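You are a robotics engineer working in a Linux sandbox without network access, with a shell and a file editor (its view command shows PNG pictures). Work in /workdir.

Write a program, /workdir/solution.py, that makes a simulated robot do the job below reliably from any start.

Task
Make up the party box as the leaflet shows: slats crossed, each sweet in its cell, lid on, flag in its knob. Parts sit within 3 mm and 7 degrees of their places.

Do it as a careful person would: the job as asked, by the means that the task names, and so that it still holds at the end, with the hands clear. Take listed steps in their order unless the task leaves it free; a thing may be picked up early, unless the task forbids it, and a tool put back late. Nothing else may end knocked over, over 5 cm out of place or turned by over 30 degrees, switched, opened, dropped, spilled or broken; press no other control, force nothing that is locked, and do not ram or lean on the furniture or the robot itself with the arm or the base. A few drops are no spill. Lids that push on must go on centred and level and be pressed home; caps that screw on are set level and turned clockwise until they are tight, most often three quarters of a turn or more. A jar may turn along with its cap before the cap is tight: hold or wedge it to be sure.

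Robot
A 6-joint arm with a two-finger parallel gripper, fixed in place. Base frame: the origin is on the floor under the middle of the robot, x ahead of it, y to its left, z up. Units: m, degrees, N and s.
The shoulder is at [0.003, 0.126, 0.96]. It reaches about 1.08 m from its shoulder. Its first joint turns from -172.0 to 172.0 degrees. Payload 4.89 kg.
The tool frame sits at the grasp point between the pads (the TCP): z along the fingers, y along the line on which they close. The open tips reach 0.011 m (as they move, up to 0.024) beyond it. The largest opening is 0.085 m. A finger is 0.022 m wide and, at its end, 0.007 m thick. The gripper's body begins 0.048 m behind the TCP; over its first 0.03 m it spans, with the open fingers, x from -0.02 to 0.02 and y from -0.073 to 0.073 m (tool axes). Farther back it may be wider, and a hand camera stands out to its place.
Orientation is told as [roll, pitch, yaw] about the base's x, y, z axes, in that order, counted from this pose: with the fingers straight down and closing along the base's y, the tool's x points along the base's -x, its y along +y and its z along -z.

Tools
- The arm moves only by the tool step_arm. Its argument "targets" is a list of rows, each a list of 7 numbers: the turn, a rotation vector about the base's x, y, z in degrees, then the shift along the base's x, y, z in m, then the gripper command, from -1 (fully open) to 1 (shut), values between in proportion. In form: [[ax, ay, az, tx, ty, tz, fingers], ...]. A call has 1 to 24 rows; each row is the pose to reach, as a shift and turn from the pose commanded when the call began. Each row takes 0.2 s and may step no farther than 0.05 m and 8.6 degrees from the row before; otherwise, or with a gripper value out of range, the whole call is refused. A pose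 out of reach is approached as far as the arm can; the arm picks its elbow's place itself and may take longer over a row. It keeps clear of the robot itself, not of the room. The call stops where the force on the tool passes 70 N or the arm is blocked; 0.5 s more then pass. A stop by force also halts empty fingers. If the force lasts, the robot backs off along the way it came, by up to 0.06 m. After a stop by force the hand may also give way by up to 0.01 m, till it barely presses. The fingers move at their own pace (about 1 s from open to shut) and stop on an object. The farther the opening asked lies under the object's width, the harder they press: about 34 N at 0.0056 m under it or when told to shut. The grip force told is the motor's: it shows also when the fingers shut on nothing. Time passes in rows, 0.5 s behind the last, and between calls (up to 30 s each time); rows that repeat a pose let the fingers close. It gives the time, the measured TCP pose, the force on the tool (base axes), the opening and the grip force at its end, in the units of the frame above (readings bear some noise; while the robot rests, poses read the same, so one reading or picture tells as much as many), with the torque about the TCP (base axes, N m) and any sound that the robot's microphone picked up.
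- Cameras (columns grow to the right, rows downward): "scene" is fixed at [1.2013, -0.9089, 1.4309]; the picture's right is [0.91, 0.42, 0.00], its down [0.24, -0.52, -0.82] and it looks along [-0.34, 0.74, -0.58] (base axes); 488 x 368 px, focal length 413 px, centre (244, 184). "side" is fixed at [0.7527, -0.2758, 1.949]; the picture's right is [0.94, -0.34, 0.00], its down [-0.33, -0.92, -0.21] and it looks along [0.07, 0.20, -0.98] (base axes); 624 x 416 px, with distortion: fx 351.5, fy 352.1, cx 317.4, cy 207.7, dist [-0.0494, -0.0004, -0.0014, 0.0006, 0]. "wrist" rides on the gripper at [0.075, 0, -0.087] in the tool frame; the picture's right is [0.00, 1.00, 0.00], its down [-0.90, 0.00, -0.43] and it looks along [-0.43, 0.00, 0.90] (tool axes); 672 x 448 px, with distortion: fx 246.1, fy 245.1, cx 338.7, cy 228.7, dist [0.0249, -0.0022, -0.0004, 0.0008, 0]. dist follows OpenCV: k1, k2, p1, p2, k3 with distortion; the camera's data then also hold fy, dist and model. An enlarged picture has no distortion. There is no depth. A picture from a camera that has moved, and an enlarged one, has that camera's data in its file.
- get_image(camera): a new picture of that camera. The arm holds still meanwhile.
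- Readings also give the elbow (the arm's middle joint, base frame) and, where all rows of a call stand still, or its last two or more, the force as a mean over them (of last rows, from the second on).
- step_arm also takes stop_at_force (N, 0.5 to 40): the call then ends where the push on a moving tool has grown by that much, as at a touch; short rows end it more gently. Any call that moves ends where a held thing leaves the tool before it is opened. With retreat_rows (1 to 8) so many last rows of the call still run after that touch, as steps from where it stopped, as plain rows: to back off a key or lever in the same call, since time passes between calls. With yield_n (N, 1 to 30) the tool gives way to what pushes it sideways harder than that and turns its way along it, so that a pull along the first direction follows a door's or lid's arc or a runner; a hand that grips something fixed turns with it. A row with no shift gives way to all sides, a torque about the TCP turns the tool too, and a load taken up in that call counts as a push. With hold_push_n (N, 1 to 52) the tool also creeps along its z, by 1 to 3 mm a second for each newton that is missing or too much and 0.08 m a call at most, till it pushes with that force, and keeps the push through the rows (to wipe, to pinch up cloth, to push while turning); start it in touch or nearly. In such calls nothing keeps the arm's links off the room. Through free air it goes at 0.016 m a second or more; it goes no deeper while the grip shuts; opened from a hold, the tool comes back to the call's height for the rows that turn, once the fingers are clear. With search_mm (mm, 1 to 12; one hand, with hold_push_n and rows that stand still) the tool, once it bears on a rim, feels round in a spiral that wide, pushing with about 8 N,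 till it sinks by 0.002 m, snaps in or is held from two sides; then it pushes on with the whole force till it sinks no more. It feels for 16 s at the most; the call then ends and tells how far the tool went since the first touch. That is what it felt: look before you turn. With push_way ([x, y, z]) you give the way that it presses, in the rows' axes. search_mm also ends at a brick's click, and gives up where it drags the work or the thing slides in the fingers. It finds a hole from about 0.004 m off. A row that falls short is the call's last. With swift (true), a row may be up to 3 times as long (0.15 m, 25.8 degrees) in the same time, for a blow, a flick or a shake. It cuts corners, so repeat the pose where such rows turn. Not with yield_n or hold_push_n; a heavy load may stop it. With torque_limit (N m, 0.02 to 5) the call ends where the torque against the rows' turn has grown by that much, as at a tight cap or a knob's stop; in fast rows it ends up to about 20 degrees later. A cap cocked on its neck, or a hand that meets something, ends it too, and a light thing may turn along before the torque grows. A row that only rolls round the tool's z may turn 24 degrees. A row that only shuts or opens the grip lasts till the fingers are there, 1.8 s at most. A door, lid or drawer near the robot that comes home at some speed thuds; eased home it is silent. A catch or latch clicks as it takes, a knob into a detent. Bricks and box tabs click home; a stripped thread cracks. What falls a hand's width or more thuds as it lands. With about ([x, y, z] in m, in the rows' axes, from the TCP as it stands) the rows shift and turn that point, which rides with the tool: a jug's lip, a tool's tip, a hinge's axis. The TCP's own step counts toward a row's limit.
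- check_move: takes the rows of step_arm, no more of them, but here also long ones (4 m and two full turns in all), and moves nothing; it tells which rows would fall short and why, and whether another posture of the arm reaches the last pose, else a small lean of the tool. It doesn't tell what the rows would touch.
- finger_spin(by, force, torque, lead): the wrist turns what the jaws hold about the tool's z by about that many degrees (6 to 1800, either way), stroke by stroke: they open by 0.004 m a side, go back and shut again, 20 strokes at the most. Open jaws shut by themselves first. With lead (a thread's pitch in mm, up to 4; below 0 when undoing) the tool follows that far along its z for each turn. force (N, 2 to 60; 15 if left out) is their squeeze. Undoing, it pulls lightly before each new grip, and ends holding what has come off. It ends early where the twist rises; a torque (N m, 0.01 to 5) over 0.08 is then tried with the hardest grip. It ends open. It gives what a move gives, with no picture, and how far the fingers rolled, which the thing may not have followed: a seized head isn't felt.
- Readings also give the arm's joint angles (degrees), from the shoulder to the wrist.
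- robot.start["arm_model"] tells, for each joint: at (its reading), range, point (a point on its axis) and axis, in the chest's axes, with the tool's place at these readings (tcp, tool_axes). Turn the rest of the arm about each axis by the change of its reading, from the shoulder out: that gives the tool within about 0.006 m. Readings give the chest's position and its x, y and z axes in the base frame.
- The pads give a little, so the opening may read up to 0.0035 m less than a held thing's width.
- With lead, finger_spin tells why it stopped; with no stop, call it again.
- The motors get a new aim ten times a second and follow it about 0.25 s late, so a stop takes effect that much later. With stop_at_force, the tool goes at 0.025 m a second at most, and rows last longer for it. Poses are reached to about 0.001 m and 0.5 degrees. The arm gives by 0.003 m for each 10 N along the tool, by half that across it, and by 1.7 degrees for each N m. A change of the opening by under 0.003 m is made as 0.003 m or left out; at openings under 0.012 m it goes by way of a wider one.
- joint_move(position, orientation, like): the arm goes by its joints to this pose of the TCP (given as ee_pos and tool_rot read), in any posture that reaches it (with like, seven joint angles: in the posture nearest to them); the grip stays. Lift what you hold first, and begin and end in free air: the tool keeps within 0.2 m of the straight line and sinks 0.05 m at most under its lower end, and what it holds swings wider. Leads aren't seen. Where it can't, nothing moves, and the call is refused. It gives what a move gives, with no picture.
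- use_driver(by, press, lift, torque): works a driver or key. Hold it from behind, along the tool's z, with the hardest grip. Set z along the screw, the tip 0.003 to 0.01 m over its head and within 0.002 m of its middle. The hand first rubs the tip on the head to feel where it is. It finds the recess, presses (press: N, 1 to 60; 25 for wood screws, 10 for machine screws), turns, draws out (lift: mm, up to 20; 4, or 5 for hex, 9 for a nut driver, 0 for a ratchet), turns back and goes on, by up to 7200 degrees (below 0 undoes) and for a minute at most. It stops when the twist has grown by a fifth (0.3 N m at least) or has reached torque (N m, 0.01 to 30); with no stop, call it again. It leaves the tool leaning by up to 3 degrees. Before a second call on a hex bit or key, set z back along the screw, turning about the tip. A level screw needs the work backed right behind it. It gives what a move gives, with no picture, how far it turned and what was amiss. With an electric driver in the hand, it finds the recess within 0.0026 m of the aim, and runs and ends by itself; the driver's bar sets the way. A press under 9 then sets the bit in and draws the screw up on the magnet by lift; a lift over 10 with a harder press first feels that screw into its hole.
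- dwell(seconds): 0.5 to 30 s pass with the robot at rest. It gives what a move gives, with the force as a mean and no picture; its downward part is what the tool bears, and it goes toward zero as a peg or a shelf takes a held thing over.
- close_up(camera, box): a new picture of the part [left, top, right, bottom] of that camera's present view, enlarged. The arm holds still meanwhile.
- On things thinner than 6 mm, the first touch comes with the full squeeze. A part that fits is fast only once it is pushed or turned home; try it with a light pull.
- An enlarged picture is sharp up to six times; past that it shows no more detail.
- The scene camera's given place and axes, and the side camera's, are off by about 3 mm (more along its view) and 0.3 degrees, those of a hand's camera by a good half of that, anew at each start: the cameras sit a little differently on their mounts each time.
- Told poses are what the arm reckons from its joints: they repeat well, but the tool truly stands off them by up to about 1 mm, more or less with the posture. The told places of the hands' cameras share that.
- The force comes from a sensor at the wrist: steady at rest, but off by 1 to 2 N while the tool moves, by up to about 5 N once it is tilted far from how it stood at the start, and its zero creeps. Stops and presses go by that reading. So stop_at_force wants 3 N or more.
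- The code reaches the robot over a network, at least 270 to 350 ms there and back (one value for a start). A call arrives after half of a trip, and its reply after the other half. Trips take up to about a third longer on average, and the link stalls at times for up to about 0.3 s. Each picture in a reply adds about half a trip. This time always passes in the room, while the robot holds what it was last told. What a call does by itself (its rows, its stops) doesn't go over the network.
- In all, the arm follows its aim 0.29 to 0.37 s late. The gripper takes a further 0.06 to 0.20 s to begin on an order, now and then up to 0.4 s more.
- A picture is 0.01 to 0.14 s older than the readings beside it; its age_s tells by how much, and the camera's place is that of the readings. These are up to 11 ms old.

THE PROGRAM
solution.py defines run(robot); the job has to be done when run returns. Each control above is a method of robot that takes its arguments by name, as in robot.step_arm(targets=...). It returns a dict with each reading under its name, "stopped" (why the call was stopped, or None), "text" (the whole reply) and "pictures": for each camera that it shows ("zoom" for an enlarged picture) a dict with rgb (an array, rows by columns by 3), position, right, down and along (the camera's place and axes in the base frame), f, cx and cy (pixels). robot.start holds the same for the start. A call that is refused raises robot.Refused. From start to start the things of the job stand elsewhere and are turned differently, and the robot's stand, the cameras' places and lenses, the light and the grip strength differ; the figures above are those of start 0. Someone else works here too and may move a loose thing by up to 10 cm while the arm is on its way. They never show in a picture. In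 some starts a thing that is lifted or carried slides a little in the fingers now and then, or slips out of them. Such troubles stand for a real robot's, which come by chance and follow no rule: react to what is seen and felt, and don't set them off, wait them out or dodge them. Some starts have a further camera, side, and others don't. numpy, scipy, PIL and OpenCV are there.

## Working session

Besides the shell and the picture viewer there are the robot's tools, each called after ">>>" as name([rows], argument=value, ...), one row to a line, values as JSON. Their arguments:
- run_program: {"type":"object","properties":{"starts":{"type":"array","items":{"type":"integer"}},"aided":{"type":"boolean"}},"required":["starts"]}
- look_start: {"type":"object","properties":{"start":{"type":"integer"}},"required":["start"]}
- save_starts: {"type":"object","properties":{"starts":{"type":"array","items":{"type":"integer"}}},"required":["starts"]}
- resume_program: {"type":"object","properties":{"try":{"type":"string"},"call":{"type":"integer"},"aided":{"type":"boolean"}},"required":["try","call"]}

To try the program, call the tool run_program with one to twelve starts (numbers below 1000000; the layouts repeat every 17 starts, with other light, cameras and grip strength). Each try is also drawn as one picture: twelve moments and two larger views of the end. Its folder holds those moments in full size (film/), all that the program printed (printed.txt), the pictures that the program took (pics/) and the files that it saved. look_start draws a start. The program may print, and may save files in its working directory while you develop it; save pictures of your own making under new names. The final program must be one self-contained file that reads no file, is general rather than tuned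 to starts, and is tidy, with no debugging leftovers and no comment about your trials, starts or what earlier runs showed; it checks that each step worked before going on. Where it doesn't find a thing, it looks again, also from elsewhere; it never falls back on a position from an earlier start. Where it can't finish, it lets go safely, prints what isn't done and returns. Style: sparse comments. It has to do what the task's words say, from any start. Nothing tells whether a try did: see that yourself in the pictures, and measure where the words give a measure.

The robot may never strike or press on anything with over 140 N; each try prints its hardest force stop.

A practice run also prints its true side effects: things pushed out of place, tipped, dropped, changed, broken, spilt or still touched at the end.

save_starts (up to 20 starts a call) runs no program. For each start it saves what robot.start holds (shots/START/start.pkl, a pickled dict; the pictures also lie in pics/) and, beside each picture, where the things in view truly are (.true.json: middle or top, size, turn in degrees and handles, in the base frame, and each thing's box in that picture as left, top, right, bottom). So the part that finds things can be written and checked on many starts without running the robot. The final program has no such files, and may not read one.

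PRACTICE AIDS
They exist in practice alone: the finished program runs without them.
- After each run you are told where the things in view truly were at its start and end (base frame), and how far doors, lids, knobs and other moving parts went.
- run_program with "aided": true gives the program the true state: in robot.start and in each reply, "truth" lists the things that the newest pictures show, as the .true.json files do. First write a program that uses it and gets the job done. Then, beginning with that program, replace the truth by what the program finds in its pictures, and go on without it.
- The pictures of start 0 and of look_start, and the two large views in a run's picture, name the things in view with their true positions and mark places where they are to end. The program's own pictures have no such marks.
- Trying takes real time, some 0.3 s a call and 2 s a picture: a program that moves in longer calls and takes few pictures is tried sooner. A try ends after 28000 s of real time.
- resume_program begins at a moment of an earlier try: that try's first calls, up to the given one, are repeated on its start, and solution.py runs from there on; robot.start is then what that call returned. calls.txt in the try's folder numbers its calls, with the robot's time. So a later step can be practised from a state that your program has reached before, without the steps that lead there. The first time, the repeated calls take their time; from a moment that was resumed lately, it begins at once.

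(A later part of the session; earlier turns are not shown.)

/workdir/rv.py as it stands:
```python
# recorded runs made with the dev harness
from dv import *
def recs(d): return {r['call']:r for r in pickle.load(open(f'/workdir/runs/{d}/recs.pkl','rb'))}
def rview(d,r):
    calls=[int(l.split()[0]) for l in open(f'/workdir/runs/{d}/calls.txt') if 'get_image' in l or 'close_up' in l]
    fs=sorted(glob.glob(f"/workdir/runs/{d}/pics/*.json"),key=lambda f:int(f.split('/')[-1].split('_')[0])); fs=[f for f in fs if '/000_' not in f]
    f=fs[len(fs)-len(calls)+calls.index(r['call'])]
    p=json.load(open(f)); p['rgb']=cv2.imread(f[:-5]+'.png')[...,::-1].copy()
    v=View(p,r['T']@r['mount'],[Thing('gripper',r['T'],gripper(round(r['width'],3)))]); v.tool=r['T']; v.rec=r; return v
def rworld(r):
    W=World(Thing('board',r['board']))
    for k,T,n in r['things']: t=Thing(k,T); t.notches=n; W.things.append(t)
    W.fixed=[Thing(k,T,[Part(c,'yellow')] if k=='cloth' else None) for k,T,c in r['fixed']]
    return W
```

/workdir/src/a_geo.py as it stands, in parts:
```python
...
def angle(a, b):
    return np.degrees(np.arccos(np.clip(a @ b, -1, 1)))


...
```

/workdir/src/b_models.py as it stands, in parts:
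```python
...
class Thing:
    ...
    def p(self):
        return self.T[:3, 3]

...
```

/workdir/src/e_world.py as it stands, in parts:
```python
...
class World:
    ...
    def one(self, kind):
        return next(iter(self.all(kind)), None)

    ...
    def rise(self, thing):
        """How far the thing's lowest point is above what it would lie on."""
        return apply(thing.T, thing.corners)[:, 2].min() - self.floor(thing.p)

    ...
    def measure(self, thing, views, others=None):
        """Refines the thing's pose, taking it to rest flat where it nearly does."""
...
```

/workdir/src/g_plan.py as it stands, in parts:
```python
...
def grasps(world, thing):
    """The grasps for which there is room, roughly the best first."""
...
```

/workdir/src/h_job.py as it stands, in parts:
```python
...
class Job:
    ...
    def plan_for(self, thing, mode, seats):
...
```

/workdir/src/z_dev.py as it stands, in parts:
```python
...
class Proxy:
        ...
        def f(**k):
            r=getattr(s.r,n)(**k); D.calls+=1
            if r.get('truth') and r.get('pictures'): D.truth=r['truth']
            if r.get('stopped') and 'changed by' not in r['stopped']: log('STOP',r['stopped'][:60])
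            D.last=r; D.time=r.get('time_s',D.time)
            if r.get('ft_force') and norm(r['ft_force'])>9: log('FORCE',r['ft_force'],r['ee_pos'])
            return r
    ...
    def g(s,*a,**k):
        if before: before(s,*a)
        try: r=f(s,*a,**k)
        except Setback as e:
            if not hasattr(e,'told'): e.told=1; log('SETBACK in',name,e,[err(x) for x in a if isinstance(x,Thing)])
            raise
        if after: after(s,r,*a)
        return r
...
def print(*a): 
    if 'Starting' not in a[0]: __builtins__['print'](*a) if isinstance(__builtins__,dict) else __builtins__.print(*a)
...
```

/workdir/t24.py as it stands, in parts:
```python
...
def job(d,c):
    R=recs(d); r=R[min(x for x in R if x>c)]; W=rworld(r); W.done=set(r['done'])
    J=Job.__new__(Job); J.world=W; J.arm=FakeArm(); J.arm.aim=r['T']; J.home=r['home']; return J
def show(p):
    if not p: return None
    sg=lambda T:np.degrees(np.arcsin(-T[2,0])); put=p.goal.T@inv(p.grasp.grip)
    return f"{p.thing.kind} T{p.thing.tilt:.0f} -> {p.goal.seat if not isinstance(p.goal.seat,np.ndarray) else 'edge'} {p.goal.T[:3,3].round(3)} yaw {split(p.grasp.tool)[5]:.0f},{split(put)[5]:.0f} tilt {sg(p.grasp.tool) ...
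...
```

```bash
cd /workdir && sed -n '/^\[1549\]/,$p' runs/046_start7/log.txt | grep -v '^  \|Trace' | cut -c1-260 | head -9; sed -n '/^\[1310\]/,/^\[1316\]/p' runs/046_start7/log.txt | cut -c1-200; sed -n '/^\[992\] ==/,/^\[997\]/p' runs/046_start7/log.txt | cut -c1-120;  cat > t29.py <<'E'
from t24 import *
J=job('046_start7',772); W=J.world; J.world.missed=[]; f=W.one('flag')
R=recs('046_start7'); V=[rview('046_start7',R[c]) for c in sorted(x for x in R if x<=773)[-2:]]; W.measure(f,V)
print(f.p,f.T[2,:3],W.rise(f),W.board.p[2])
G=list(grasps(W,f)); print(len(G),[(round(float(g.cost),1),round(angle(g.tool[:3,2],-Z))) for g in G][:20])
for m in ('seat','move'): print(show(J.plan_for(f,m,{14})))
E
python t29.py
```

```text
[1549] SETBACK in drag the flag had to be drawn clear ['flag e0.0,0.4,0.2 y0.2 t90/90 m0.90']
[1565] survey 8 leaf 0.52 | box 0.70 | lid 0.57 | flag 0.86 T92 | coco 0.48 | coco 0.45 | stra 0.44 | fudg 0.41 T154
[1565] SETBACK in survey not everything is in sight []
[1581] survey 8 coco 0.48 | coco 0.45 | stra 0.44 | fudg 0.41 T154 | leaf 0.39 | box 0.70 | lid 0.62 | flag 0.79 T91
[1586]  box box e-0.3,1.1,0.9 y-0.6 t0/0 m0.70 lid e-0.3,0.0,0.4 y-0.6 t0/0 m0.60 off13:0.0,-0.0,-0.4 TRUE 0.0,1.0,0.0
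[1591] SETBACK in inspect_box the box is not where it was []
[1607] survey 9 leaf 0.55 | box 0.70 | lid 0.62 | flag 0.81 T92 | choc 0.40 T73 | coco 0.49 | coco 0.47 | stra 0.48 T64 | fudg 0.43 T129
[1612] SETBACK in inspect_box the box is not where it was []
[1628] survey 8 leaf 0.42 | box 0.70 | lid 0.64 | flag 0.83 T92 | coco 0.50 | coco 0.44 | stra 0.45 T63 | fudg 0.53 T148
[1310] INJECT drop flag [ 0.909 -0.212  0.851]
[1313] SETBACK in travel the arm did not get there []
[1315] SETBACK in travel the arm did not get there []
[1327] survey 17 slat 0.70 | slat 0.70 | slat 0.70 | slat 0.70 | choc 0.70 | choc 0.70 | choc 0.70 | choc 0.70 | coco 0.70 | coco 0.70 | stra 0.70 | fudg 0.70 | fudg 0.70 | leaf 0.51 | box 0.70 | lid 
[1332]  box box e0.2,0.9,0.9 y-0.6 t0/0 m0.70 lid e0.2,-0.1,0.4 y-0.6 t0/0 m0.71 off13:0.0,0.0,-0.5 TRUE 0.0,1.0,0.0
[1337]  insp flag e-0.3,0.7,0.9 y-0.5 t90/90 m0.93 
[1341]  insp leafl e-6.1,-0.3,0.9 y-0.2 t0/0 m0.50 
[1341] == leaflet [ 0.556 -0.131  0.741] T0 -> None [ 0.527 -0.621  0.741] yaw -90,-90 tilt 0,0 w0.003 c0.4 t=3538
[1345]  fing 0.0000 0.0027 33.3
[1345]  pick leafl e-6.1,-0.3,0.9 y-0.2 t0/0 m0.50 w 0.0027 33.3
[1348]  lower 1.9 [0.0, -0.8, -2.1]
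[1354]  insp leafl e-4.5,0.3,1.1 y0.6 t0/0 m0.47 
[1359]  insp flag e0.0,0.5,0.5 y-0.3 t91/90 m0.93 
[1359] == drag flag e0.0,0.5,0.5 y-0.3 t91/90 m0.93
[1361]  fing 0.0000 0.0 31.2
[1362]  lower -1.6 [0.4, 0.2, 0.2]
[1364] SETBACK in drag the flag had to be drawn clear ['flag e0.0,0.5,0.5 y-0.3 t91/90 m0.93']
[1380] survey 17 slat 0.70 | slat 0.70 | slat 0.70 | slat 0.70 | choc 0.70 | choc 0.70 | choc 0.70 | choc 0.70 | coco 0.70 | coco 0.70 | stra 0.70 | fudg 0.70 | fudg 0.70 | leaf 0.55 | box 0.70 | lid 
[1385]  box box e0.5,0.9,1.0 y-0.6 t0/0 m0.70 lid e0.5,-0.1,0.2 y-0.6 t0/0 m0.72 off13:0.0,-0.0,-0.8 TRUE 0.0,1.0,0.0
[1390]  insp flag e-0.2,1.0,0.7 y-0.3 t88/90 m0.92 
[1390] == flag [ 0.883 -0.241  0.753] T88 -> None [0.804 0.07  0.755] yaw -62,-82 tilt 2,2 w0.038 c13.3 t=3673
[1395] STOP stopped in row 1: the held thing left the tool; the commande
[1395]  fing 0.0330 0.0381 17.5
[1395]  pick flag e-0.2,1.0,0.7 y-0.3 t88/90 m0.92 w 0.0381 17.5
[1398]  sight flag e0.1,0.9,-0.2 y-0.0 t88/90 m0.87 d [-0.2  2.6 -0.4] 0.3 box m0.70
[1399]  lower -2.2 [0.5, 0.0, -0.3]
[1406]  insp flag e0.2,0.8,0.6 y0.2 t89/90 m0.91 
[1406] == flag [0.803 0.07  0.754] T89 -> 14 [ 0.877 -0.13   0.808] yaw -82,-1 tilt -9,80 w0.038 c17.9 t=3707
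[1412]  fing 0.0330 0.0381 22.2
[1412]  pick flag e0.2,0.8,0.6 y0.2 t89/90 m0.91 w 0.0381 22.2
[1415]  sight flag e0.4,0.1,-0.2 y-0.7 t1/1 m0.88 d [-0.5 -0.2 -0.1] 1.2 lid e-0.2,-0.1,0.1 y-0.7 t0/0 m0.58
[1418]  plant True [1.5, 0.2, 0.1]
[1425]  box box e0.0,0.1,1.0 y-0.5 t0/0 m0.70 flag e0.3,0.0,0.2 y0.2 t1/1 m0.90 off14:-0.6,-0.2,-0.8 TRUE -1.0,-1.0,0.0
[1425] ROUND 4 ok: backs 2 t 301
[1430]  fing 0.0000 0.0045 35.0
[1430]  pick flag e0.3,0.0,0.2 y0.2 t1/1 m0.90 w 0.0045 35.0
[1432] INJECT drop flag [ 0.797 -0.073  0.852]
[1449] survey 17 slat 0.70 | slat 0.70 | slat 0.70 | slat 0.70 | choc 0.70 | choc 0.70 | choc 0.70 | choc 0.70 | coco 0.70 | coco 0.70 | stra 0.70 | fudg 0.70 | fudg 0.70 | leaf 0.38 | box 0.70 | lid 
[1454]  box box e-0.2,0.1,0.6 y-0.6 t0/0 m0.70 lid e-0.2,0.1,-0.1 y-0.6 t0/0 m0.71 off13:-0.0,-0.0,-0.7 TRUE 0.0,0.0,0.0
[1459]  insp flag e-0.3,0.0,0.8 y-0.4 t91/90 m0.93 
[1459] == flag [ 0.697 -0.309  0.755] T91 -> 14 [ 0.877 -0.131  0.807] yaw 61,-1 tilt -11,80 w0.038 c13.1 t=3848
[1464]  fing 0.0330 0.0381 22.0
[1464]  pick flag e-0.3,0.0,0.8 y-0.4 t91/90 m0.93 w 0.0381 22.0
[1467]  sight flag e0.9,0.0,-0.1 y-0.4 t1/1 m0.88 d [-0.3 -0.6  1.3] -0.1 lid e0.7,0.7,-0.0 y-0.9 t0/0 m0.60
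[1470]  plant True [1.7, 0.3, -0.2]
[1477]  box box e-0.2,0.9,0.6 y-0.6 t0/0 m0.70 flag e0.3,0.1,0.4 y0.0 t5/5 m0.89 off14:-0.3,0.7,-0.1 TRUE -2.0,-2.0,0.0
[1477] ROUND 5 ok: backs 1 t 125
[1482]  fing 0.0000 0.0045 34.8
[1482]  pick flag e0.3,0.1,0.4 y0.0 t5/5 m0.89 w 0.0045 34.8
[1484] INJECT drop flag [ 0.704 -0.346  0.852]
[1501] survey 17 slat 0.70 | slat 0.70 | slat 0.70 | slat 0.70 | choc 0.70 | choc 0.70 | choc 0.70 | choc 0.70 | coco 0.70 | coco 0.70 | stra 0.70 | fudg 0.70 | fudg 0.70 | leaf 0.55 | box 0.70 | lid 
[1506]  box box e-0.5,1.1,0.9 y-0.6 t0/0 m0.70 lid e-0.5,0.1,0.3 y-0.6 t0/0 m0.70 off13:-0.0,-0.0,-0.6 TRUE 0.0,1.0,0.0
[1511]  insp flag e0.3,1.1,0.8 y-0.1 t94/94 m0.88 
[1511] == drag flag e0.3,1.1,0.8 y-0.1 t94/94 m0.88
[1513]  fing 0.0000 0.0 30.1
[1514]  lower -4.4 [1.0, 0.2, -0.7]
[1516] SETBACK in drag the flag had to be drawn clear ['flag e0.3,1.1,0.8 y-0.1 t94/94 m0.88']
[1534] survey 17 slat 0.70 | slat 0.70 | slat 0.70 | slat 0.70 | choc 0.70 | choc 0.70 | choc 0.70 | choc 0.70 | coco 0.70 | coco 0.70 | stra 0.70 | fudg 0.70 | fudg 0.70 | leaf 0.56 | box 0.70 | lid 
[1539]  box box e-0.1,0.9,0.9 y-0.5 t0/0 m0.70 lid e-0.1,-0.1,0.2 y-0.5 t0/0 m0.71 off13:0.0,0.0,-0.7 TRUE 0.0,1.0,0.0
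[1544]  insp flag e0.0,0.4,0.2 y0.2 t90/90 m0.90 
[1544] == drag flag e0.0,0.4,0.2 y0.2 t90/90 m0.90
[1546]  fing 0.0000 0.0 27.1
[1547]  lower -3.9 [1.0, 0.5, -0.7]
[1549] SETBACK in drag the flag had to be drawn clear ['flag e0.0,0.4,0.2 y0.2 t90/90 m0.90']
[1565] survey 8 leaf 0.52 | box 0.70 | lid 0.57 | flag 0.86 T92 | coco 0.48 | coco 0.45 | stra 0.44 | fudg 0.41 T154
[1565] SETBACK in survey not everything is in sight []
[1581] survey 8 coco 0.48 | coco 0.45 | stra 0.44 | fudg 0.41 T154 | leaf 0.39 | box 0.70 | lid 0.62 | flag 0.79 T91
[1586]  box box e-0.3,1.1,0.9 y-0.6 t0/0 m0.70 lid e-0.3,0.0,0.4 y-0.6 t0/0 m0.60 off13:0.0,-0.0,-0.4 TRUE 0.0,1.0,0.0
[1591] SETBACK in inspect_box the box is not where it was []
[1607] survey 9 leaf 0.55 | box 0.70 | lid 0.62 | flag 0.81 T92 | choc 0.40 T73 | coco 0.49 | coco 0.47 | stra 0.48 T64 | fudg 0.43 T129
[1612] SETBACK in inspect_box the box is not where it was []
[1628] survey 8 leaf 0.42 | box 0.70 | lid 0.64 | flag 0.83 T92 | coco 0.50 | coco 0.44 | stra 0.45 T63 | fudg 0.53 T148
[1633] SETBACK in inspect_box the box is not where it was []
[1633] Traceback (most recent call last):
  File "solution.py", line 1700, in run
    job.work()
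    ~~~~~~~~^^
  File "solution.py", line 1857, in w
    _w(s)
    ~~^^^
  File "solution.py", line 1681, in work
    self.survey()
    ~~~~~~~~~~~^^
  File "solution.py", line 1826, in survey2
    if getattr(s,'once',0): return _survey(s)
                                   ~~~~~~~^^^
  File "solution.py", line 1748, in g
    try: r=f(s,*a,**k)
           ~^^^^^^^^^^
  File "solution.py", line 1363, in survey
    self.inspect_box([t for t in world.boxed() if t.kind in ('lid', 'flag') or not world.covered()])
    ~~~~~~~~~~~~~~~~^^^^^^^^^^^^^^^^^^^^^^^^^^^^^^^^^^^^^^^^^^^^^^^^^^^^^^^^^^^^^^^^^^^^^^^^^^^^^^^^
  File "solution.py", line 1748, in g
    try: r=f(s,*a,**k)
           ~^^^^^^^^^^
  File "solution.py", line 1324, in inspect_box
    self.world.track_box(views)
    ~~~~~~~~~~~~~~~~~~~~^^^^^^^
  File "solution.py", line 813, in track_box
    raise Setback('the box is not where it was')
<run_path>.Setback: the box is not where it was

During handling of the above exception, another exception occurred:

Traceback (most recent call last):
  File "solution.py", line 1811, in run
    try: _run(Proxy(robot))
         ~~~~^^^^^^^^^^^^^^
  File "solution.py", line 1704, in run
    job.back_off()
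    ~~~~~~~~~~~~^^
  File "solution.py", line 1747, in g
    if before: before(s,*a)
               ~~~~~~^^^^^^
  File "solution.py", line 1789, in bo
    if D.backs>MAXBACK: raise Abort()
                        ^^^^^^^^^^^^^
<run_path>.Abort

[1633] END [9, 13] t 4420.0 cpu 440
[992] == drag flag e0.1,0.6,0.7 y0.2 t90/90 m0.92
[994]  fing 0.0000 0.0 28.0
[995]  lower -1.6 [0.4, -0.4, 0.7]
[996] STOP stopped in row 9: the force on the tool passed its limit at 
[997] SETBACK in drag the flag had to be drawn clear ['flag e0.1,0.6,0.7 y0.2 t90/90 m0.92']
[ 0.8279 -0.4267  0.7544] [-0.007   0.9999  0.0079] -3.6894407248300176e-05 0.7523920213709513
0 []
None
None
```

```bash
cd /workdir; ls; wc -l src/*.py; cat mk.sh; cat ed.py
```

```text
__pycache__
base.py
bench.py
dv.py
e1.py
e2.py
e3.py
e4.py
e5.py
e6.py
e7.py
e8.py
ed.py
fixes.pkl
g1.py
g2.py
g3.py
g4.py
geo.py
kin.py
lg.sh
logh.py
m1.png
mk.sh
mont.py
p1.py
p2.py
p3.py
p4.py
pics
res.py
runs
rv.py
s1.txt
s2.txt
shots
sim.py
solution.py
src
src_018
start0
stress.sh
t1.py
t10.py
t10b.py
t11.py
t12.py
t13.py
t14.py
t15.py
t16.py
t17.py
t18.py
t19.py
t2.py
t20.py
t21.py
t22.py
t23.py
t24.py
t25.py
t26.py
t27.py
t28.py
t29.py
t3.py
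t4.py
t5.py
t6.py
t7.py
t8.py
t9.py
tl.sh
tort.py
v
vis.py
wrap.py
x1.py
x2.py
x3.py
x4.py
x5.py
   83 src/a_geo.py
  158 src/b_models.py
  153 src/c_view.py
  142 src/d_fit.py
  341 src/e_world.py
  108 src/f_arm.py
  288 src/g_plan.py
  439 src/h_job.py
  101 src/z_dev.py
 1813 total
#!/bin/bash
cd /workdir; if [ "$1" = final ]; then cat src/[a-y]_*.py > solution.py; else cat src/*.py > solution.py; fi; python -m py_compile solution.py && wc -l solution.py
import sys
def sub(f,*pairs):
    f='/workdir/src/'+f; s=open(f).read()
    for a,b in zip(pairs[::2],pairs[1::2]):
        if s.count(a)!=1: print('!!',s.count(a),'matches:',a[:70]); continue
        s=s.replace(a,b)
    open(f,'w').write(s)
def between(f,a,b,new):
    f='/workdir/src/'+f; s=open(f).read(); i=s.index(a); j=s.index(b,i+1) if b else len(s); open(f,'w').write(s[:i]+new+s[j:])
```

```bash
cd /workdir; cat src/a_geo.py src/b_models.py
```

```text
"""Makes up the party box: slats crossed, sweets in their cells, lid on, flag in its knob."""
from collections import namedtuple
from contextlib import suppress
from copy import copy
from functools import lru_cache, partial
from itertools import compress, product

import cv2
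import numpy as np
from numpy.linalg import inv, norm
from scipy.spatial import ConvexHull
from scipy.spatial.transform import Rotation

X, Y, Z = np.eye(3)
RNG = np.random.default_rng(0)


class Setback(Exception):
    """A step did not work; the scene has to be looked at afresh."""


# ---------------------------------------------------------------- poses (4 x 4 matrices)

def pose(R, p=(0, 0, 0)):
    T = np.eye(4)
    T[:3, :3], T[:3, 3] = R, p
    return T


def shift(x=0.0, y=0.0, z=0.0):
    return pose(np.eye(3), (x, y, z))


def spin(vector):
    return cv2.Rodrigues(np.array(vector, float))[0]


def turn(axis, degrees):
    return pose(spin(axis * np.radians(degrees)))


def at(T, point):
    return pose(T[:3, :3], point)


def apply(T, points):
    return points @ T[:3, :3].T + T[:3, 3]


def spread(poses, points):
    """The points at each of the poses."""
    return points @ poses[:, :3, :3].transpose(0, 2, 1) + poses[:, None, :3, 3]


def unit(v):
    return v / np.maximum(norm(v, axis=-1, keepdims=True), 1e-12)


def angle(a, b):
    return np.degrees(np.arccos(np.clip(a @ b, -1, 1)))


def heading(v):
    return np.degrees(np.arctan2(v[1], v[0]))


def wrap(degrees, period=360):
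    return (degrees + period / 2) % period - period / 2


def level(T):
    return at(turn(Z, heading(T[:3, 0])), T[:3, 3])


DOWN = turn(Y, 180)


@lru_cache(maxsize=4096)
def hand(yaw, tilt=0.0):
    """Tool orientation: fingers down, then tilted about the closing axis (camera sinks if tilt > 0)."""
    return turn(Z, yaw) @ turn(Y, -tilt) @ DOWN


# ---------------------------------------------------------------- shapes

class Part:
    """A convex solid that shows the given colours (none: clear)."""

    def __init__(self, points, colours=''):
        self.points, self.colours = np.array(points, float), tuple(colours.split())
        self.contents = ()
        self.centre = self.points.mean(0)
        self.hull = hull = ConvexHull(self.points)
        self.planes = np.unique(hull.equations.round(7), axis=0)
        edges = [(np.delete(hull.simplices[f], k), (f, g))
                 for f in range(len(hull.simplices)) for k, g in enumerate(hull.neighbors[f])
                 if g > f and hull.equations[f, :3] @ hull.equations[g, :3] < .9999]
        self.ends = self.points[np.array([e for e, _ in edges])]
        self.sides = np.array([s for _, s in edges])
        self.beads = np.unique(self.wire(.004).round(5), axis=0)

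    def distance(self, points):
        heights = points @ self.planes[:, :3].T + self.planes[:, 3]
        if len(self.planes) == 6:
            return norm(np.maximum(heights, 0), axis=1) + np.minimum(heights.max(1), 0)
        return heights.max(1)

    def entry(self, eye, rays):
        """How far along each ray from the eye the solid begins; inf for a miss."""
        height = self.planes[:, :3] @ eye + self.planes[:, 3]
        rate = rays @ self.planes[:, :3].T
        t = -height / np.where(abs(rate) < 1e-12, 1e-12, rate)
        first, last = np.where(rate < 0, t, 0).max(1), np.where(rate >= 0, t, np.inf).min(1)
        return np.where(first < last, first, np.inf)

    def outline(self, eye, step):
        """Points on the silhouette, about step radians apart, and the outward normals there."""
        facing = self.hull.equations @ np.append(eye, 1) > 0
        ends = self.ends[facing[self.sides[:, 0]] != facing[self.sides[:, 1]]]
        across = np.cross(unit(ends[:, 0] - eye), unit(ends[:, 1] - eye))
        marks = np.append(0, np.cumsum(norm(across, axis=1)))
        count = int(np.clip(marks[-1] / step, 8, 120)) if len(ends) else 0
        s = (np.arange(count) + .5) * marks[-1] / max(count, 1)
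        k = np.searchsorted(marks, s) - 1
        points = ends[k, 0] + (ends[k, 1] - ends[k, 0]) * ((s - marks[k]) / np.diff(marks)[k])[:, None]
        normals = unit(across[k])
        return points, normals * np.sign(((points - self.centre) * normals).sum(1))[:, None]

    def wire(self, step):
        return np.vstack([np.linspace(a, b, int(norm(b - a) / step) + 2) for a, b in self.ends])

    def scatter(self, count):
        corners = self.points[self.hull.simplices]
        area = norm(np.cross(corners[:, 1] - corners[:, 0], corners[:, 2] - corners[:, 0]), axis=1)
        k = RNG.choice(len(area), count, p=area / area.sum())
        return np.einsum('ni,nij->nj', RNG.dirichlet([1, 1, 1], count), corners[k]), self.hull.equations[k, :3]


def block(xs, ys, zs, colours='', T=np.eye(4)):
    return Part(apply(T, np.array(list(product(xs, ys, zs)))), colours)


def lathe(profile, colours, sides=20):
    angles = np.arange(sides) * 2 * np.pi / sides
    return Part([(r * np.cos(a), r * np.sin(a), z) for r, z in profile for a in angles], colours)


def ring(inner, outer, zs, colours):
    return [block((inner, outer), (-outer, outer), zs, colours, turn(Z, a)) for a in (0, 90, 180, 270)]


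def both(half):
    return -half, half


def sweet(cup, filling):
    if filling == 'fudge':
        body = lathe([(.0154, -.012), (.0154, .0155)], filling)
    else:
        body = lathe([(.0158 * np.cos(a), .0006 + .0158 * np.sin(a)) for a in np.linspace(-.6, 1.45, 9)], filling)
    case = lathe([(.0135, -.017), (.0186, -.003)], cup)
    case.contents = body.colours
    return [body, case]


LEAFLET_TOP, LEAFLET_LEAN = (-.048, 0, .265), 28.6
LEVEL_KINDS, SOFT = ('box', 'leaflet'), 'strawberry'
SHAPES = {
    'board': [block((-.16, .1627), both(.437), (-.0001, 0), 'teal'), block(both(.165), both(.44), (-.012, 0))],
    'box': [block(both(.0962), both(.0962), (0, .0055), 'wood')]
           + ring(.084, .0892, (.0055, .029), 'wood') + ring(.084, .0873, (.029, .032), 'wood'),
    'slat': [block(both(.0835), both(.0015), (-.012, 0), 'yellow')]
            + [block(xs, both(.0015), (0, .012), 'yellow') for xs in ((-.0835, -.0302), both(.0258), (.0302, .0835))],
    'chocolate': sweet('yellow', 'dark'),
    'coconut': sweet('blue', 'white'),
    'strawberry': sweet('white', 'pink'),
    'fudge': sweet('red', 'fudge'),
    'lid': [lathe([(.012, .0445), (.012, .0675)], 'wood'), block(both(.094), both(.094), (.042, .0445))]
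           + ring(.0905, .094, (0, .043), 'wood red blue green orange')
           + ring(.0939, .0941, (.014, .030), 'red blue green orange'),
    'flag': [Part([(s * x, y, z) for x, z in ((0, .0815), (.017, .0815), (.017, .0405), (0, .0532)) for y in both(.0021)], 'red')
             for s in (-1, 1)]
            + [lathe([(.002, 0), (.002, .054)], 'wood', 8), block(both(.0187), both(.0019), (.0815, .085), 'wood')],
    'stand': [lathe([(.014, 0), (.014, .018)], 'wood fudge')],
    'rack': [block((x - .006, x + .006), both(.009), (-.012, -.0045), 'wood') for x in both(.065)],
    'leaflet': [block(both(.0015), both(.21), (-.296, 0), 'paper', shift(*LEAFLET_TOP) @ turn(Y, -LEAFLET_LEAN)),
                block(both(.0965), both(.21), (0, .005))],
}


def fingertip(width):
    """How far the fingertips reach beyond the TCP at this opening."""
    return np.sqrt(.057 ** 2 - (width / 2 - .005) ** 2) - .0317


@lru_cache(maxsize=None)
def gripper(width):
    h, t = width / 2, fingertip(width)
    finger = ([(.011, y, z) for y in (h, h + .0066) for z in (t, t - .0375)],
              [(.007, h + .005, t - .006), (.007, h + .011, t - .006), (.0135, h + .031, t - .048), (.0135, h + .001, t - .042)],
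              [(.0135, h + .032, t - .048), (.0195, h + .001, t - .04), (.0195, .008, -.075), (.0135, .071, -.085), (.0135, .06, -.095)])
    parts = [Part([(a * x, s * y, z) for x, y, z in link for a in (-1, 1)], 'dark') for link in finger for s in (-1, 1)]
    body = Part([(a * x, s * y, z) for x, y, z in ((.032, .02, -.0625), (.03, .042, -.08), (.0375, .03, -.14))
                 for a in (-1, 1) for s in (-1, 1)], 'dark')
    camera = Part(lathe([(.016, -.03), (.033, -.012), (.033, .012), (.016, .03)], '', 8).points + (.078, 0, -.098))
    collar = Part([(a * x, s * y, z) for x, y in ((.058, .03), (.03, .058)) for z in (-.086, -.14) for a in (-1, 1) for s in (-1, 1)])
    return parts + [body, camera, collar]


class Thing:
    def __init__(self, kind, T, parts=None):
        self.kind, self.T, self.parts = kind, T, parts or SHAPES[kind]
        self.corners = np.vstack([part.points for part in self.parts])
        self.low, self.high = self.corners.min(0), self.corners.max(0)
        self.middle = (self.low + self.high) / 2
        self.radius = norm(self.corners - self.middle, axis=1).max()
        self.match = self.notches = 0.0
        self.inspected, self.nudges = False, 0

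    @property
    def p(self):
        return self.T[:3, 3]

    @property
    def tilt(self):
        return angle(self.T[:3, 2], Z)

    @property
    def beads(self):
        return np.vstack([part.beads for part in self.parts])

    def distance(self, points, within=.02):
        """Distance of the points from the surface; beyond `within` only a lower bound."""
        local = apply(inv(self.T), points)
        gap = np.maximum(self.low - local, local - self.high).max(-1)
        near = gap < within
        if near.any():
            gap[near] = np.min([part.distance(local[near]) for part in self.parts], axis=0)
        return gap
```

```bash
cd /workdir; cat src/e_world.py
```

```text
# ---------------------------------------------------------------- what lies where

CELLS = {'chocolate': [(1, 1), (1, -1), (-1, 1), (-1, -1)], 'coconut': [(1, 0), (-1, 0)],
         'strawberry': [(0, 0)], 'fudge': [(0, 1), (0, -1)]}
FLOOR = .0055
SEATS = [('slat', shift(x, 0, FLOOR + .012) @ turn(Z, 90)) for x in (.028, -.028)] \
    + [('slat', shift(0, y, FLOOR + .012) @ turn(X, 180)) for y in (.028, -.028)] \
    + [(kind, shift(.056 * i, .056 * j, FLOOR + .017)) for kind in CELLS for i, j in CELLS[kind]] \
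    + [('lid', shift(0, 0, FLOOR)), ('flag', shift(0, 0, .0545) @ turn(Z, 90))]
LID, FLAG = 13, 14
COUNTS = {'leaflet': 1, 'box': 1, 'lid': 1, 'flag': 1, 'slat': 4, **{kind: len(CELLS[kind]) for kind in CELLS}}
RESTS = {'slat': (0, 0, 0, 90, 90, 60, 120), 'flag': (0, 90, 90), **{kind: (0, 0, 70, 108) for kind in CELLS}}
SYMMETRY = {'slat': 180, 'flag': 180, 'lid': 90}
TABLE_GUESS = .74
FAINT, PLAUSIBLE, SURE = .17, .38, .55


def search(world, kind, views, seeds):
    """Likely poses: pins the shape to pixels of its colours in the ways it can rest, then climbs from the best."""
    poses, count = [], 8000 // len(views)
    for view, (colours, rows) in product(views, skin(kind)):
        pixels = np.argwhere(view.map(colours) * view.open > .5)[:, ::-1]
        if not len(pixels):
            continue
        rays = view.rays(pixels[RNG.integers(len(pixels), size=count)])
        T = np.tile(np.eye(4), (count, 1, 1))
        rolls = RNG.choice((0, 0, 90), count) * (kind == 'flag')
        turns = np.c_[rolls, RNG.choice(RESTS.get(kind, [0]), count), RNG.uniform(0, 360, count)]
        T[:, :3, :3] = Rotation.from_euler('zxz', turns, degrees=True).as_matrix()
        pins = np.einsum('nij,nj->ni', T[:, :3, :3], rows[RNG.integers(len(rows), size=count), :3])
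        height = -(T[:, 2, :3] @ Thing(kind, T[0]).corners.T).min(1)
        if kind not in LEVEL_KINDS:
            height += RNG.uniform(0, .045, count) * (RNG.random(count) < .3)
        for _ in range(3):
            z = world.floor(T[:, :3, 3]) + height + pins[:, 2]
            T[:, :3, 3] = view.eye + rays * ((z - view.eye[2]) / np.minimum(rays[:, 2], -.05))[:, None] - pins
        poses.append(T[world.on_table(T[:, :3, 3])])
    if not poses:
        return []
    poses = np.concatenate(poses)
    for count, kept in ((24, 4000), (100, 2000)):
        score = likeness(kind, poses, views, count=count)
        if kind in CELLS:
            score -= np.mean([likeness(kind, shift(*aside) @ poses, views, count=8) for aside in product(both(.027), repeat=2)], axis=0)
        poses = poses[np.argsort(-score)[:kept]]
    found = []
    while len(poses) and len(found) < seeds:
        found.append(climb(kind, poses[0], views, world.floor))
        apart = norm(poses[:, :3, 3] - poses[0, :3, 3], axis=1) > .015
        poses = poses[apart & (Thing(kind, found[-1]).distance(poses[:, :3, 3]) > .008)]
    return found


def overlap(thing, other, gap):
    points = np.vstack([rows[:60, :3] for _, rows in skin(thing.kind)])
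    return np.mean(other.distance(apply(thing.T, points)) < gap)


def notch(slat, views):
    """Turns the slat's frame so that z points out of its notches, adding to the evidence so far."""
    points = apply(slat.T, np.array([(x, 0, z) for z in both(.0075) for x in both(.028)]))
    evidence = min(slat.notches, .7)
    for view in views:
        cell = view.cell(view.project(points))
        sight = abs(unit(points[:2] - view.eye) @ slat.T[:3, :3])
        weight = np.clip(3 * sight[:, 1] - sight[:, 0] - .5, 0, 1) * view.open[cell][:2] * view.open[cell][2:]
        yellow = view.map(('yellow',))[cell]
        evidence += weight @ (yellow[:2] - yellow[2:])
    if evidence < 0:
        slat.T = slat.T @ turn(X, 180)
    slat.notches = abs(evidence)


def slide(slat, views, others):
    """Shifts the slat along its length to where the pictures show the most of it."""
    along = np.arange(-145, 146) / 1000
    points = apply(slat.T, np.array(list(product(along, [0], (-.009, -.003, .003, .009)))))
    shown = np.full(len(points), np.inf)
    for view in views:
        cell = view.cell(view.project(points))
        seen = (view.open[cell] > 0) & ~view.screened(points, [t for t in others if t.kind not in ('slat', 'rack')])
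        shown[seen] = np.minimum(shown, view.map(('yellow',))[cell])[seen]
    score = np.where(shown < np.inf, np.minimum(shown, .4) - .15, 0).reshape(len(along), -1).sum(1)
    slat.T = slat.T @ shift(along[83:-83][np.argmax(np.convolve(score, np.ones(167), 'valid') - abs(along[83:-83]) * 100)])


def patches(views, colour, height, size):
    """Level patches of this colour at least size cm wide, each as its points, the largest first."""
    grid = np.stack(np.meshgrid(np.arange(.2, 1.5, .01), np.arange(-1.2, 1.2, .01), [height]), -1)[:, :, 0]
    cells = [view.cell(view.project(grid)) for view in views]
    seen = sum(view.open[cell] for view, cell in zip(views, cells))
    shown = sum(view.open[cell] * view.map((colour,))[cell] for view, cell in zip(views, cells))
    count, labels = cv2.connectedComponents(cv2.morphologyEx((shown > .55 * seen).astype(np.uint8), cv2.MORPH_OPEN, np.ones((size, size))))
    return sorted((grid[labels == k] for k in range(1, count)), key=len, reverse=True)


def find_board(views):
    found = patches(views, 'teal', TABLE_GUESS + .012, 2)
    if not found or len(found[0]) < 300:
        return None
    points = np.vstack([p for p in found if len(p) > 20 and norm(p.mean(0) - found[0].mean(0)) < .6])
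    corners = cv2.boxPoints(cv2.minAreaRect(points[:, :2].astype(np.float32)))
    middle, across = corners.mean(0), min(corners[1] - corners[0], corners[2] - corners[1], key=norm)
    T = at(turn(Z, heading(across * np.sign(across @ middle))), (*middle, points[0, 2]))
    return fit(Thing('board', T), views, slack=(.02, .02, .01, 0, 0, 3), reaches=(20, 10, 4, 2))


def find_leaflet(board, views):
    """The pose beside the board at which the most paper shows on the leaflet's face and the least around it."""
    grid = np.array(list(product([0], np.arange(-.24, .241, .02), np.arange(-.326, .031, .02))))
    inside = (abs(grid[:, 1]) < .21) & (abs(grid[:, 2] + .148) < .148)
    face = apply(shift(*LEAFLET_TOP) @ turn(Y, -LEAFLET_LEAN), grid)
    best = board.T @ shift(-.29, -.2, -.012)
    for steps, counts in (((.02, .03, 6), (4, 15, 3)), ((.005, .008, 1.5), (4, 3, 3))):
        offsets = product(*(step * np.arange(-count, count + 1) for step, count in zip(steps, counts)))
        poses = np.array([best @ shift(x, y) @ turn(Z, yaw) for x, y, yaw in offsets])
        score = 0
        for view in views:
            cell = view.cell(view.project(spread(poses, face)))
            paper = view.map(('paper',))[cell]
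            score += (view.open[cell] * np.where(inside, paper - .3, -paper)).sum(1)
        best = poses[np.argmax(score)]
    return best


class World:
    def __init__(self, board):
        self.board, self.things, self.fixed, self.done = board, [], [], set()
        self.refuted, self.missed = [], []  # things that proved not to be there; tool poses that failed to grip

    @property
    def table(self):
        return self.board.p[2] - .012

    def all(self, kind):
        return [t for t in self.things + self.fixed if t.kind == kind]

    def one(self, kind):
        return next(iter(self.all(kind)), None)

    def around(self, *without):
        return [t for t in self.things + self.fixed if t not in without]

    def floor(self, points):
        z = np.where((abs(apply(inv(self.board.T), points)[..., :2]) < (.167, .442)).all(-1), self.board.p[2], self.table)
        for box in self.all('box'):
            z = np.where((abs(apply(inv(box.T), points)[..., :2]) < .084).all(-1), box.p[2] + FLOOR, z)
        return z

    def on_table(self, points):
        within = norm((points - BASE)[..., :2], axis=-1) < 1.22
        return within & (abs(apply(inv(self.board.T), points)[..., :2]) < (.38, .575)).all(-1)

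    def rise(self, thing):
        """How far the thing's lowest point is above what it would lie on."""
        return apply(thing.T, thing.corners)[:, 2].min() - self.floor(thing.p)

    def credit(self, thing):
        """The thing's match, marked down if it would hang in the air or be where it can't."""
        borne = self.rise(thing) < .009 or any(t.distance(apply(thing.T, thing.beads)).min() < .008 for t in self.all('box') + self.all('lid'))
        taken = self.all('leaflet') + self.all('cloth') + [t for t in self.refuted if t.kind == thing.kind]
        return thing.match * (1 if borne else .7) * (.6 if any(overlap(thing, t, .004) > .2 for t in taken) else 1)

    def boxed(self):
        """The things that are in or on the box."""
        box = self.one('box')
        return [t for t in self.things if t is not box and (abs(apply(inv(box.T) @ t.T, t.beads)[:, :2]) < .086).all(1).any()]

    def seat(self, number):
        kind, T = SEATS[number]
        T = self.one('box').T @ T
        return at(T, (*self.one('lid').p[:2], T[2, 3])) if kind == 'flag' and self.one('lid') else T

    def occupant(self, number, tolerance, lenient):
        kind = SEATS[number][0]
        for thing in self.all(kind):
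            error = inv(self.seat(number)) @ thing.T
            twist = wrap(heading(error[:3, 0]), SYMMETRY.get(kind, 1))
            near = norm(error[:2, 3]) < tolerance + .0006 * (lenient or thing.nudges > 1) and abs(error[2, 3]) < .0035
            if near and angle(error[:3, 2], Z) < 6 and abs(twist) < 5.5:
                return thing

    def groove(self, slat):
        """The seat that the slat seems to stand in, whichever way up."""
        for number in range(4) if self.one('box') else ():
            corners = apply(inv(self.seat(number)) @ slat.T, np.array(list(product(both(.08), [0], both(.012)))))
            if (abs(abs(corners) - (.08, 0, .012)) < (.012, .003, .009)).all():
                return number

    def cell(self, sweet):
        """The centre of the cell that the sweet has sunk into."""
        if sweet.kind in CELLS and self.done >= set(range(4)):
            for number in range(4, LID):
                if (abs(apply(inv(self.seat(number)), sweet.p)) < (.02, .02, .006)).all():
                    return self.seat(number)[:3, 3]

    def covered(self):
        return self.done >= set(range(LID)) and self.one('lid') in self.boxed()

    def settle(self, thing):
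        """Lays the thing flat on the floor if it nearly lies so."""
        up = thing.T[:3, :3] @ unit(np.round(thing.T[2, :3]))
        flat = Thing(thing.kind, at(pose(spin(np.cross(up, Z))) @ thing.T, thing.p))
        flat.T = shift(0, 0, -self.rise(flat)) @ flat.T
        near = norm(apply(flat.T, flat.corners) - apply(thing.T, thing.corners), axis=1).max() < .0028
        if near:
            thing.T = flat.T
        return near

    def measure(self, thing, views, others=None):
        """Refines the thing's pose, taking it to rest flat where it nearly does."""
        others, kind = others or self.around(thing), thing.kind
        if kind in CELLS:
            self.measure_sweet(thing, views, others)
        elif kind == 'slat':
            self.measure_slat(thing, views, others)
        elif kind in LEVEL_KINDS:
            thing.T = at(level(thing.T), (*thing.p[:2], self.board.p[2] if kind == 'box' else self.table))
            fit(thing, views, others, (.01, .01, .0005, 0, 0, 5), reaches=(12, 6, 4, 2, 2), blur=.1)
        else:
            fit(thing, views, others)
            if kind == 'lid' and self.settle(thing):
                fit(thing, views, others, (.003, .003, .0003, 0, 0, 2), reaches=(3, 2))
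        return thing

    def measure_slat(self, slat, views, others):
        number = self.groove(slat)
        if number not in self.done or self.seated_match(number, views, others) < SURE:
            fit(slat, views, others, reaches=(6, 4))
            slide(slat, views, others)
            fit(slat, views, others, reaches=(4, 2, 2))
            number = number if self.groove(slat) is None else self.groove(slat)
            if number is None or self.seated_match(number, views, others) < .92 * slat.match:
                if self.settle(slat):
                    fit(slat, views, others, (.003, .003, .0003, 0, 0, 2), reaches=(3, 2))
                return notch(slat, views)
        slat.match = self.seated_match(number, views, others)
        if number in self.done | {2, 3}:
            slat.T = self.seat(number)
        else:
            slat.T = self.seat(number) @ turn(X, 180 * (slat.tilt > 90))
            notch(slat, views)

    def seated_match(self, number, views, others):
        return fit(Thing('slat', self.seat(number)), views, others, (.0005, .0005, .0005, 0, 0, .3), reaches=(2,)).match

    def measure_sweet(self, thing, views, others):
        fit(thing, views, others, reaches=(6, 4))
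        height = self.floor(thing.p) + .017
        resting = abs(thing.p[2] - height) < .009
        if resting:
            ray = thing.p - np.mean([view.eye for view in views], axis=0)
            thing.T = shift(*ray * (height - thing.p[2]) / ray[2]) @ thing.T
        lying = np.array([at(turn(Z, yaw) @ turn(Y, tilt), thing.p) for tilt in (45, 70, 108) for yaw in range(0, 360, 20)])
        lying = lying[np.argsort(-likeness(thing.kind, lying, views))[:2]]
        slack = (.005, .005, .0007 if resting else .005)
        options = [fit(Thing(thing.kind, T), views, others, (*slack, tilt, tilt, tilt), reaches=(4, 2, 2))
                   for T, tilt in ((shift(*thing.p), 0), (thing.T, 10), (lying[0], 10), (lying[1], 10))]
        best = max(options, key=lambda t: t.match * (1.05 if t.tilt < .01 else 1 if t.tilt > 55 else .85))
        thing.T, thing.match = best.T, best.match

    def move_box(self, T):
        """Notes that the box, with what is in it, stands at T or a quarter turn from that."""
        box = self.one('box')
        T = T @ turn(Z, 90 * round(heading(T[:3, :3].T @ box.T[:3, 0]) / 90))
        for thing in self.boxed():
            if thing.kind not in ('lid', 'flag'):
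                thing.T = T @ inv(box.T) @ thing.T
        box.T = T

    def track_box(self, views):
        """Measures the box again; a lid that is down around it tells where it is."""
        box, lid = self.one('box'), self.one('lid')
        if not self.covered():
            seen = self.measure(copy(box), views, self.around(box))
            if seen.match < PLAUSIBLE:
                raise Setback('the box is not where it was')
            self.move_box(seen.T)
        elif self.measure(lid, views).tilt < 1 and abs(self.rise(lid)) < .002 and norm(lid.p - box.p) < .02:
            self.move_box(at(level(lid.T), (*lid.p[:2], box.p[2])))

    def locate(self, kind, views, guesses, count):
        """Up to count things of this kind, the most convincing first."""
        known = [t for t in self.things if t.kind != 'box' or kind == 'lid']
        options, found = [self.measure(Thing(kind, T), views) for T in guesses], []
        for skipped in (None, known, known, []):
            sure = [t for t in found if self.credit(t) > SURE]
            if len(sure) == count:
                break
            if skipped is not None:
                rest = [view.without(skipped + sure) for view in views]
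                options += [self.measure(Thing(kind, T), views) for T in search(self, kind, rest, count - len(sure) + 2)]
            found = []
            for thing in sorted(options, key=self.credit, reverse=True):
                if thing.match > PLAUSIBLE and self.rise(thing) > -.012 and self.on_table(thing.p) and len(found) < count \
                        and all(overlap(thing, t, .006) < .4 for t in found):
                    found.append(thing)
        return found

    def screen(self, view):
        """Keeps the view from mistaking the cloth or the room for parts."""
        for cloth in self.all('cloth'):
            view.blank(cloth)
        table = Thing('table', self.board.T, [block((-.38, .39), both(.59), (-.013, -.012), 'grey')])
        view.open &= cv2.dilate(view.cover([table, *self.things]), np.ones((21, 21)))
        return view

    def survey(self, views):
        first = not self.things
        if first:
            self.board = find_board(views) or self.board
            self.fixed = [Thing('cloth', np.eye(4), [Part([(x, y, self.table + z) for x, y, _ in patch for z in (0, .11)], 'yellow')])
                          for patch in patches(views, 'yellow', self.table + .047, 5)
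                          if self.on_table(patch).any() and np.mean(self.floor(patch)) < self.table + .006]
        for kind, count in COUNTS.items():
            if kind in ('slat', *CELLS) and self.covered():
                continue
            before, self.things = self.all(kind), [t for t in self.things if t.kind != kind]
            guesses = [t.T for t in before] + [box.T @ T for box in self.all('box') for k, T in SEATS if k == kind]
            if kind == 'leaflet':
                found = [self.measure(Thing(kind, T), views) for T in guesses + [find_leaflet(self.board, views)]]
                found = [t for t in found if t.match >= max(PLAUSIBLE, *(t.match for t in found))][:1]
            else:
                found = self.locate(kind, views, guesses, count)
            for thing, old in product(found, before):
                if norm(thing.T - old.T) < .1 and norm(thing.p - old.p) < .005:
                    thing.notches = max(thing.notches, old.notches)
            self.things += before or found if kind == 'box' else found or (before if kind == 'leaflet' else [])
            if kind == 'leaflet':
                views = [self.screen(view) for view in views]
            if kind == 'box' and found:
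                T = found[0].T
                found[0].T = at(self.board.T, T[:3, 3])
                self.move_box(T)
        sweets = [t for t in self.things if t.kind in CELLS]
        self.things = [t for t in self.things if t not in sweets or all(o.match <= t.match or norm(o.p - t.p) > .02 for o in sweets)]
        if first:
            self.fixed += [Thing('rack', at(level(t.T), (*t.p[:2], self.board.p[2] + .012))) for t in self.all('slat') if abs(t.tilt - 90) > 70]
            self.fixed += [Thing('stand', shift(*t.p[:2], self.board.p[2])) for t in self.all('flag') if t.tilt < 20]
```

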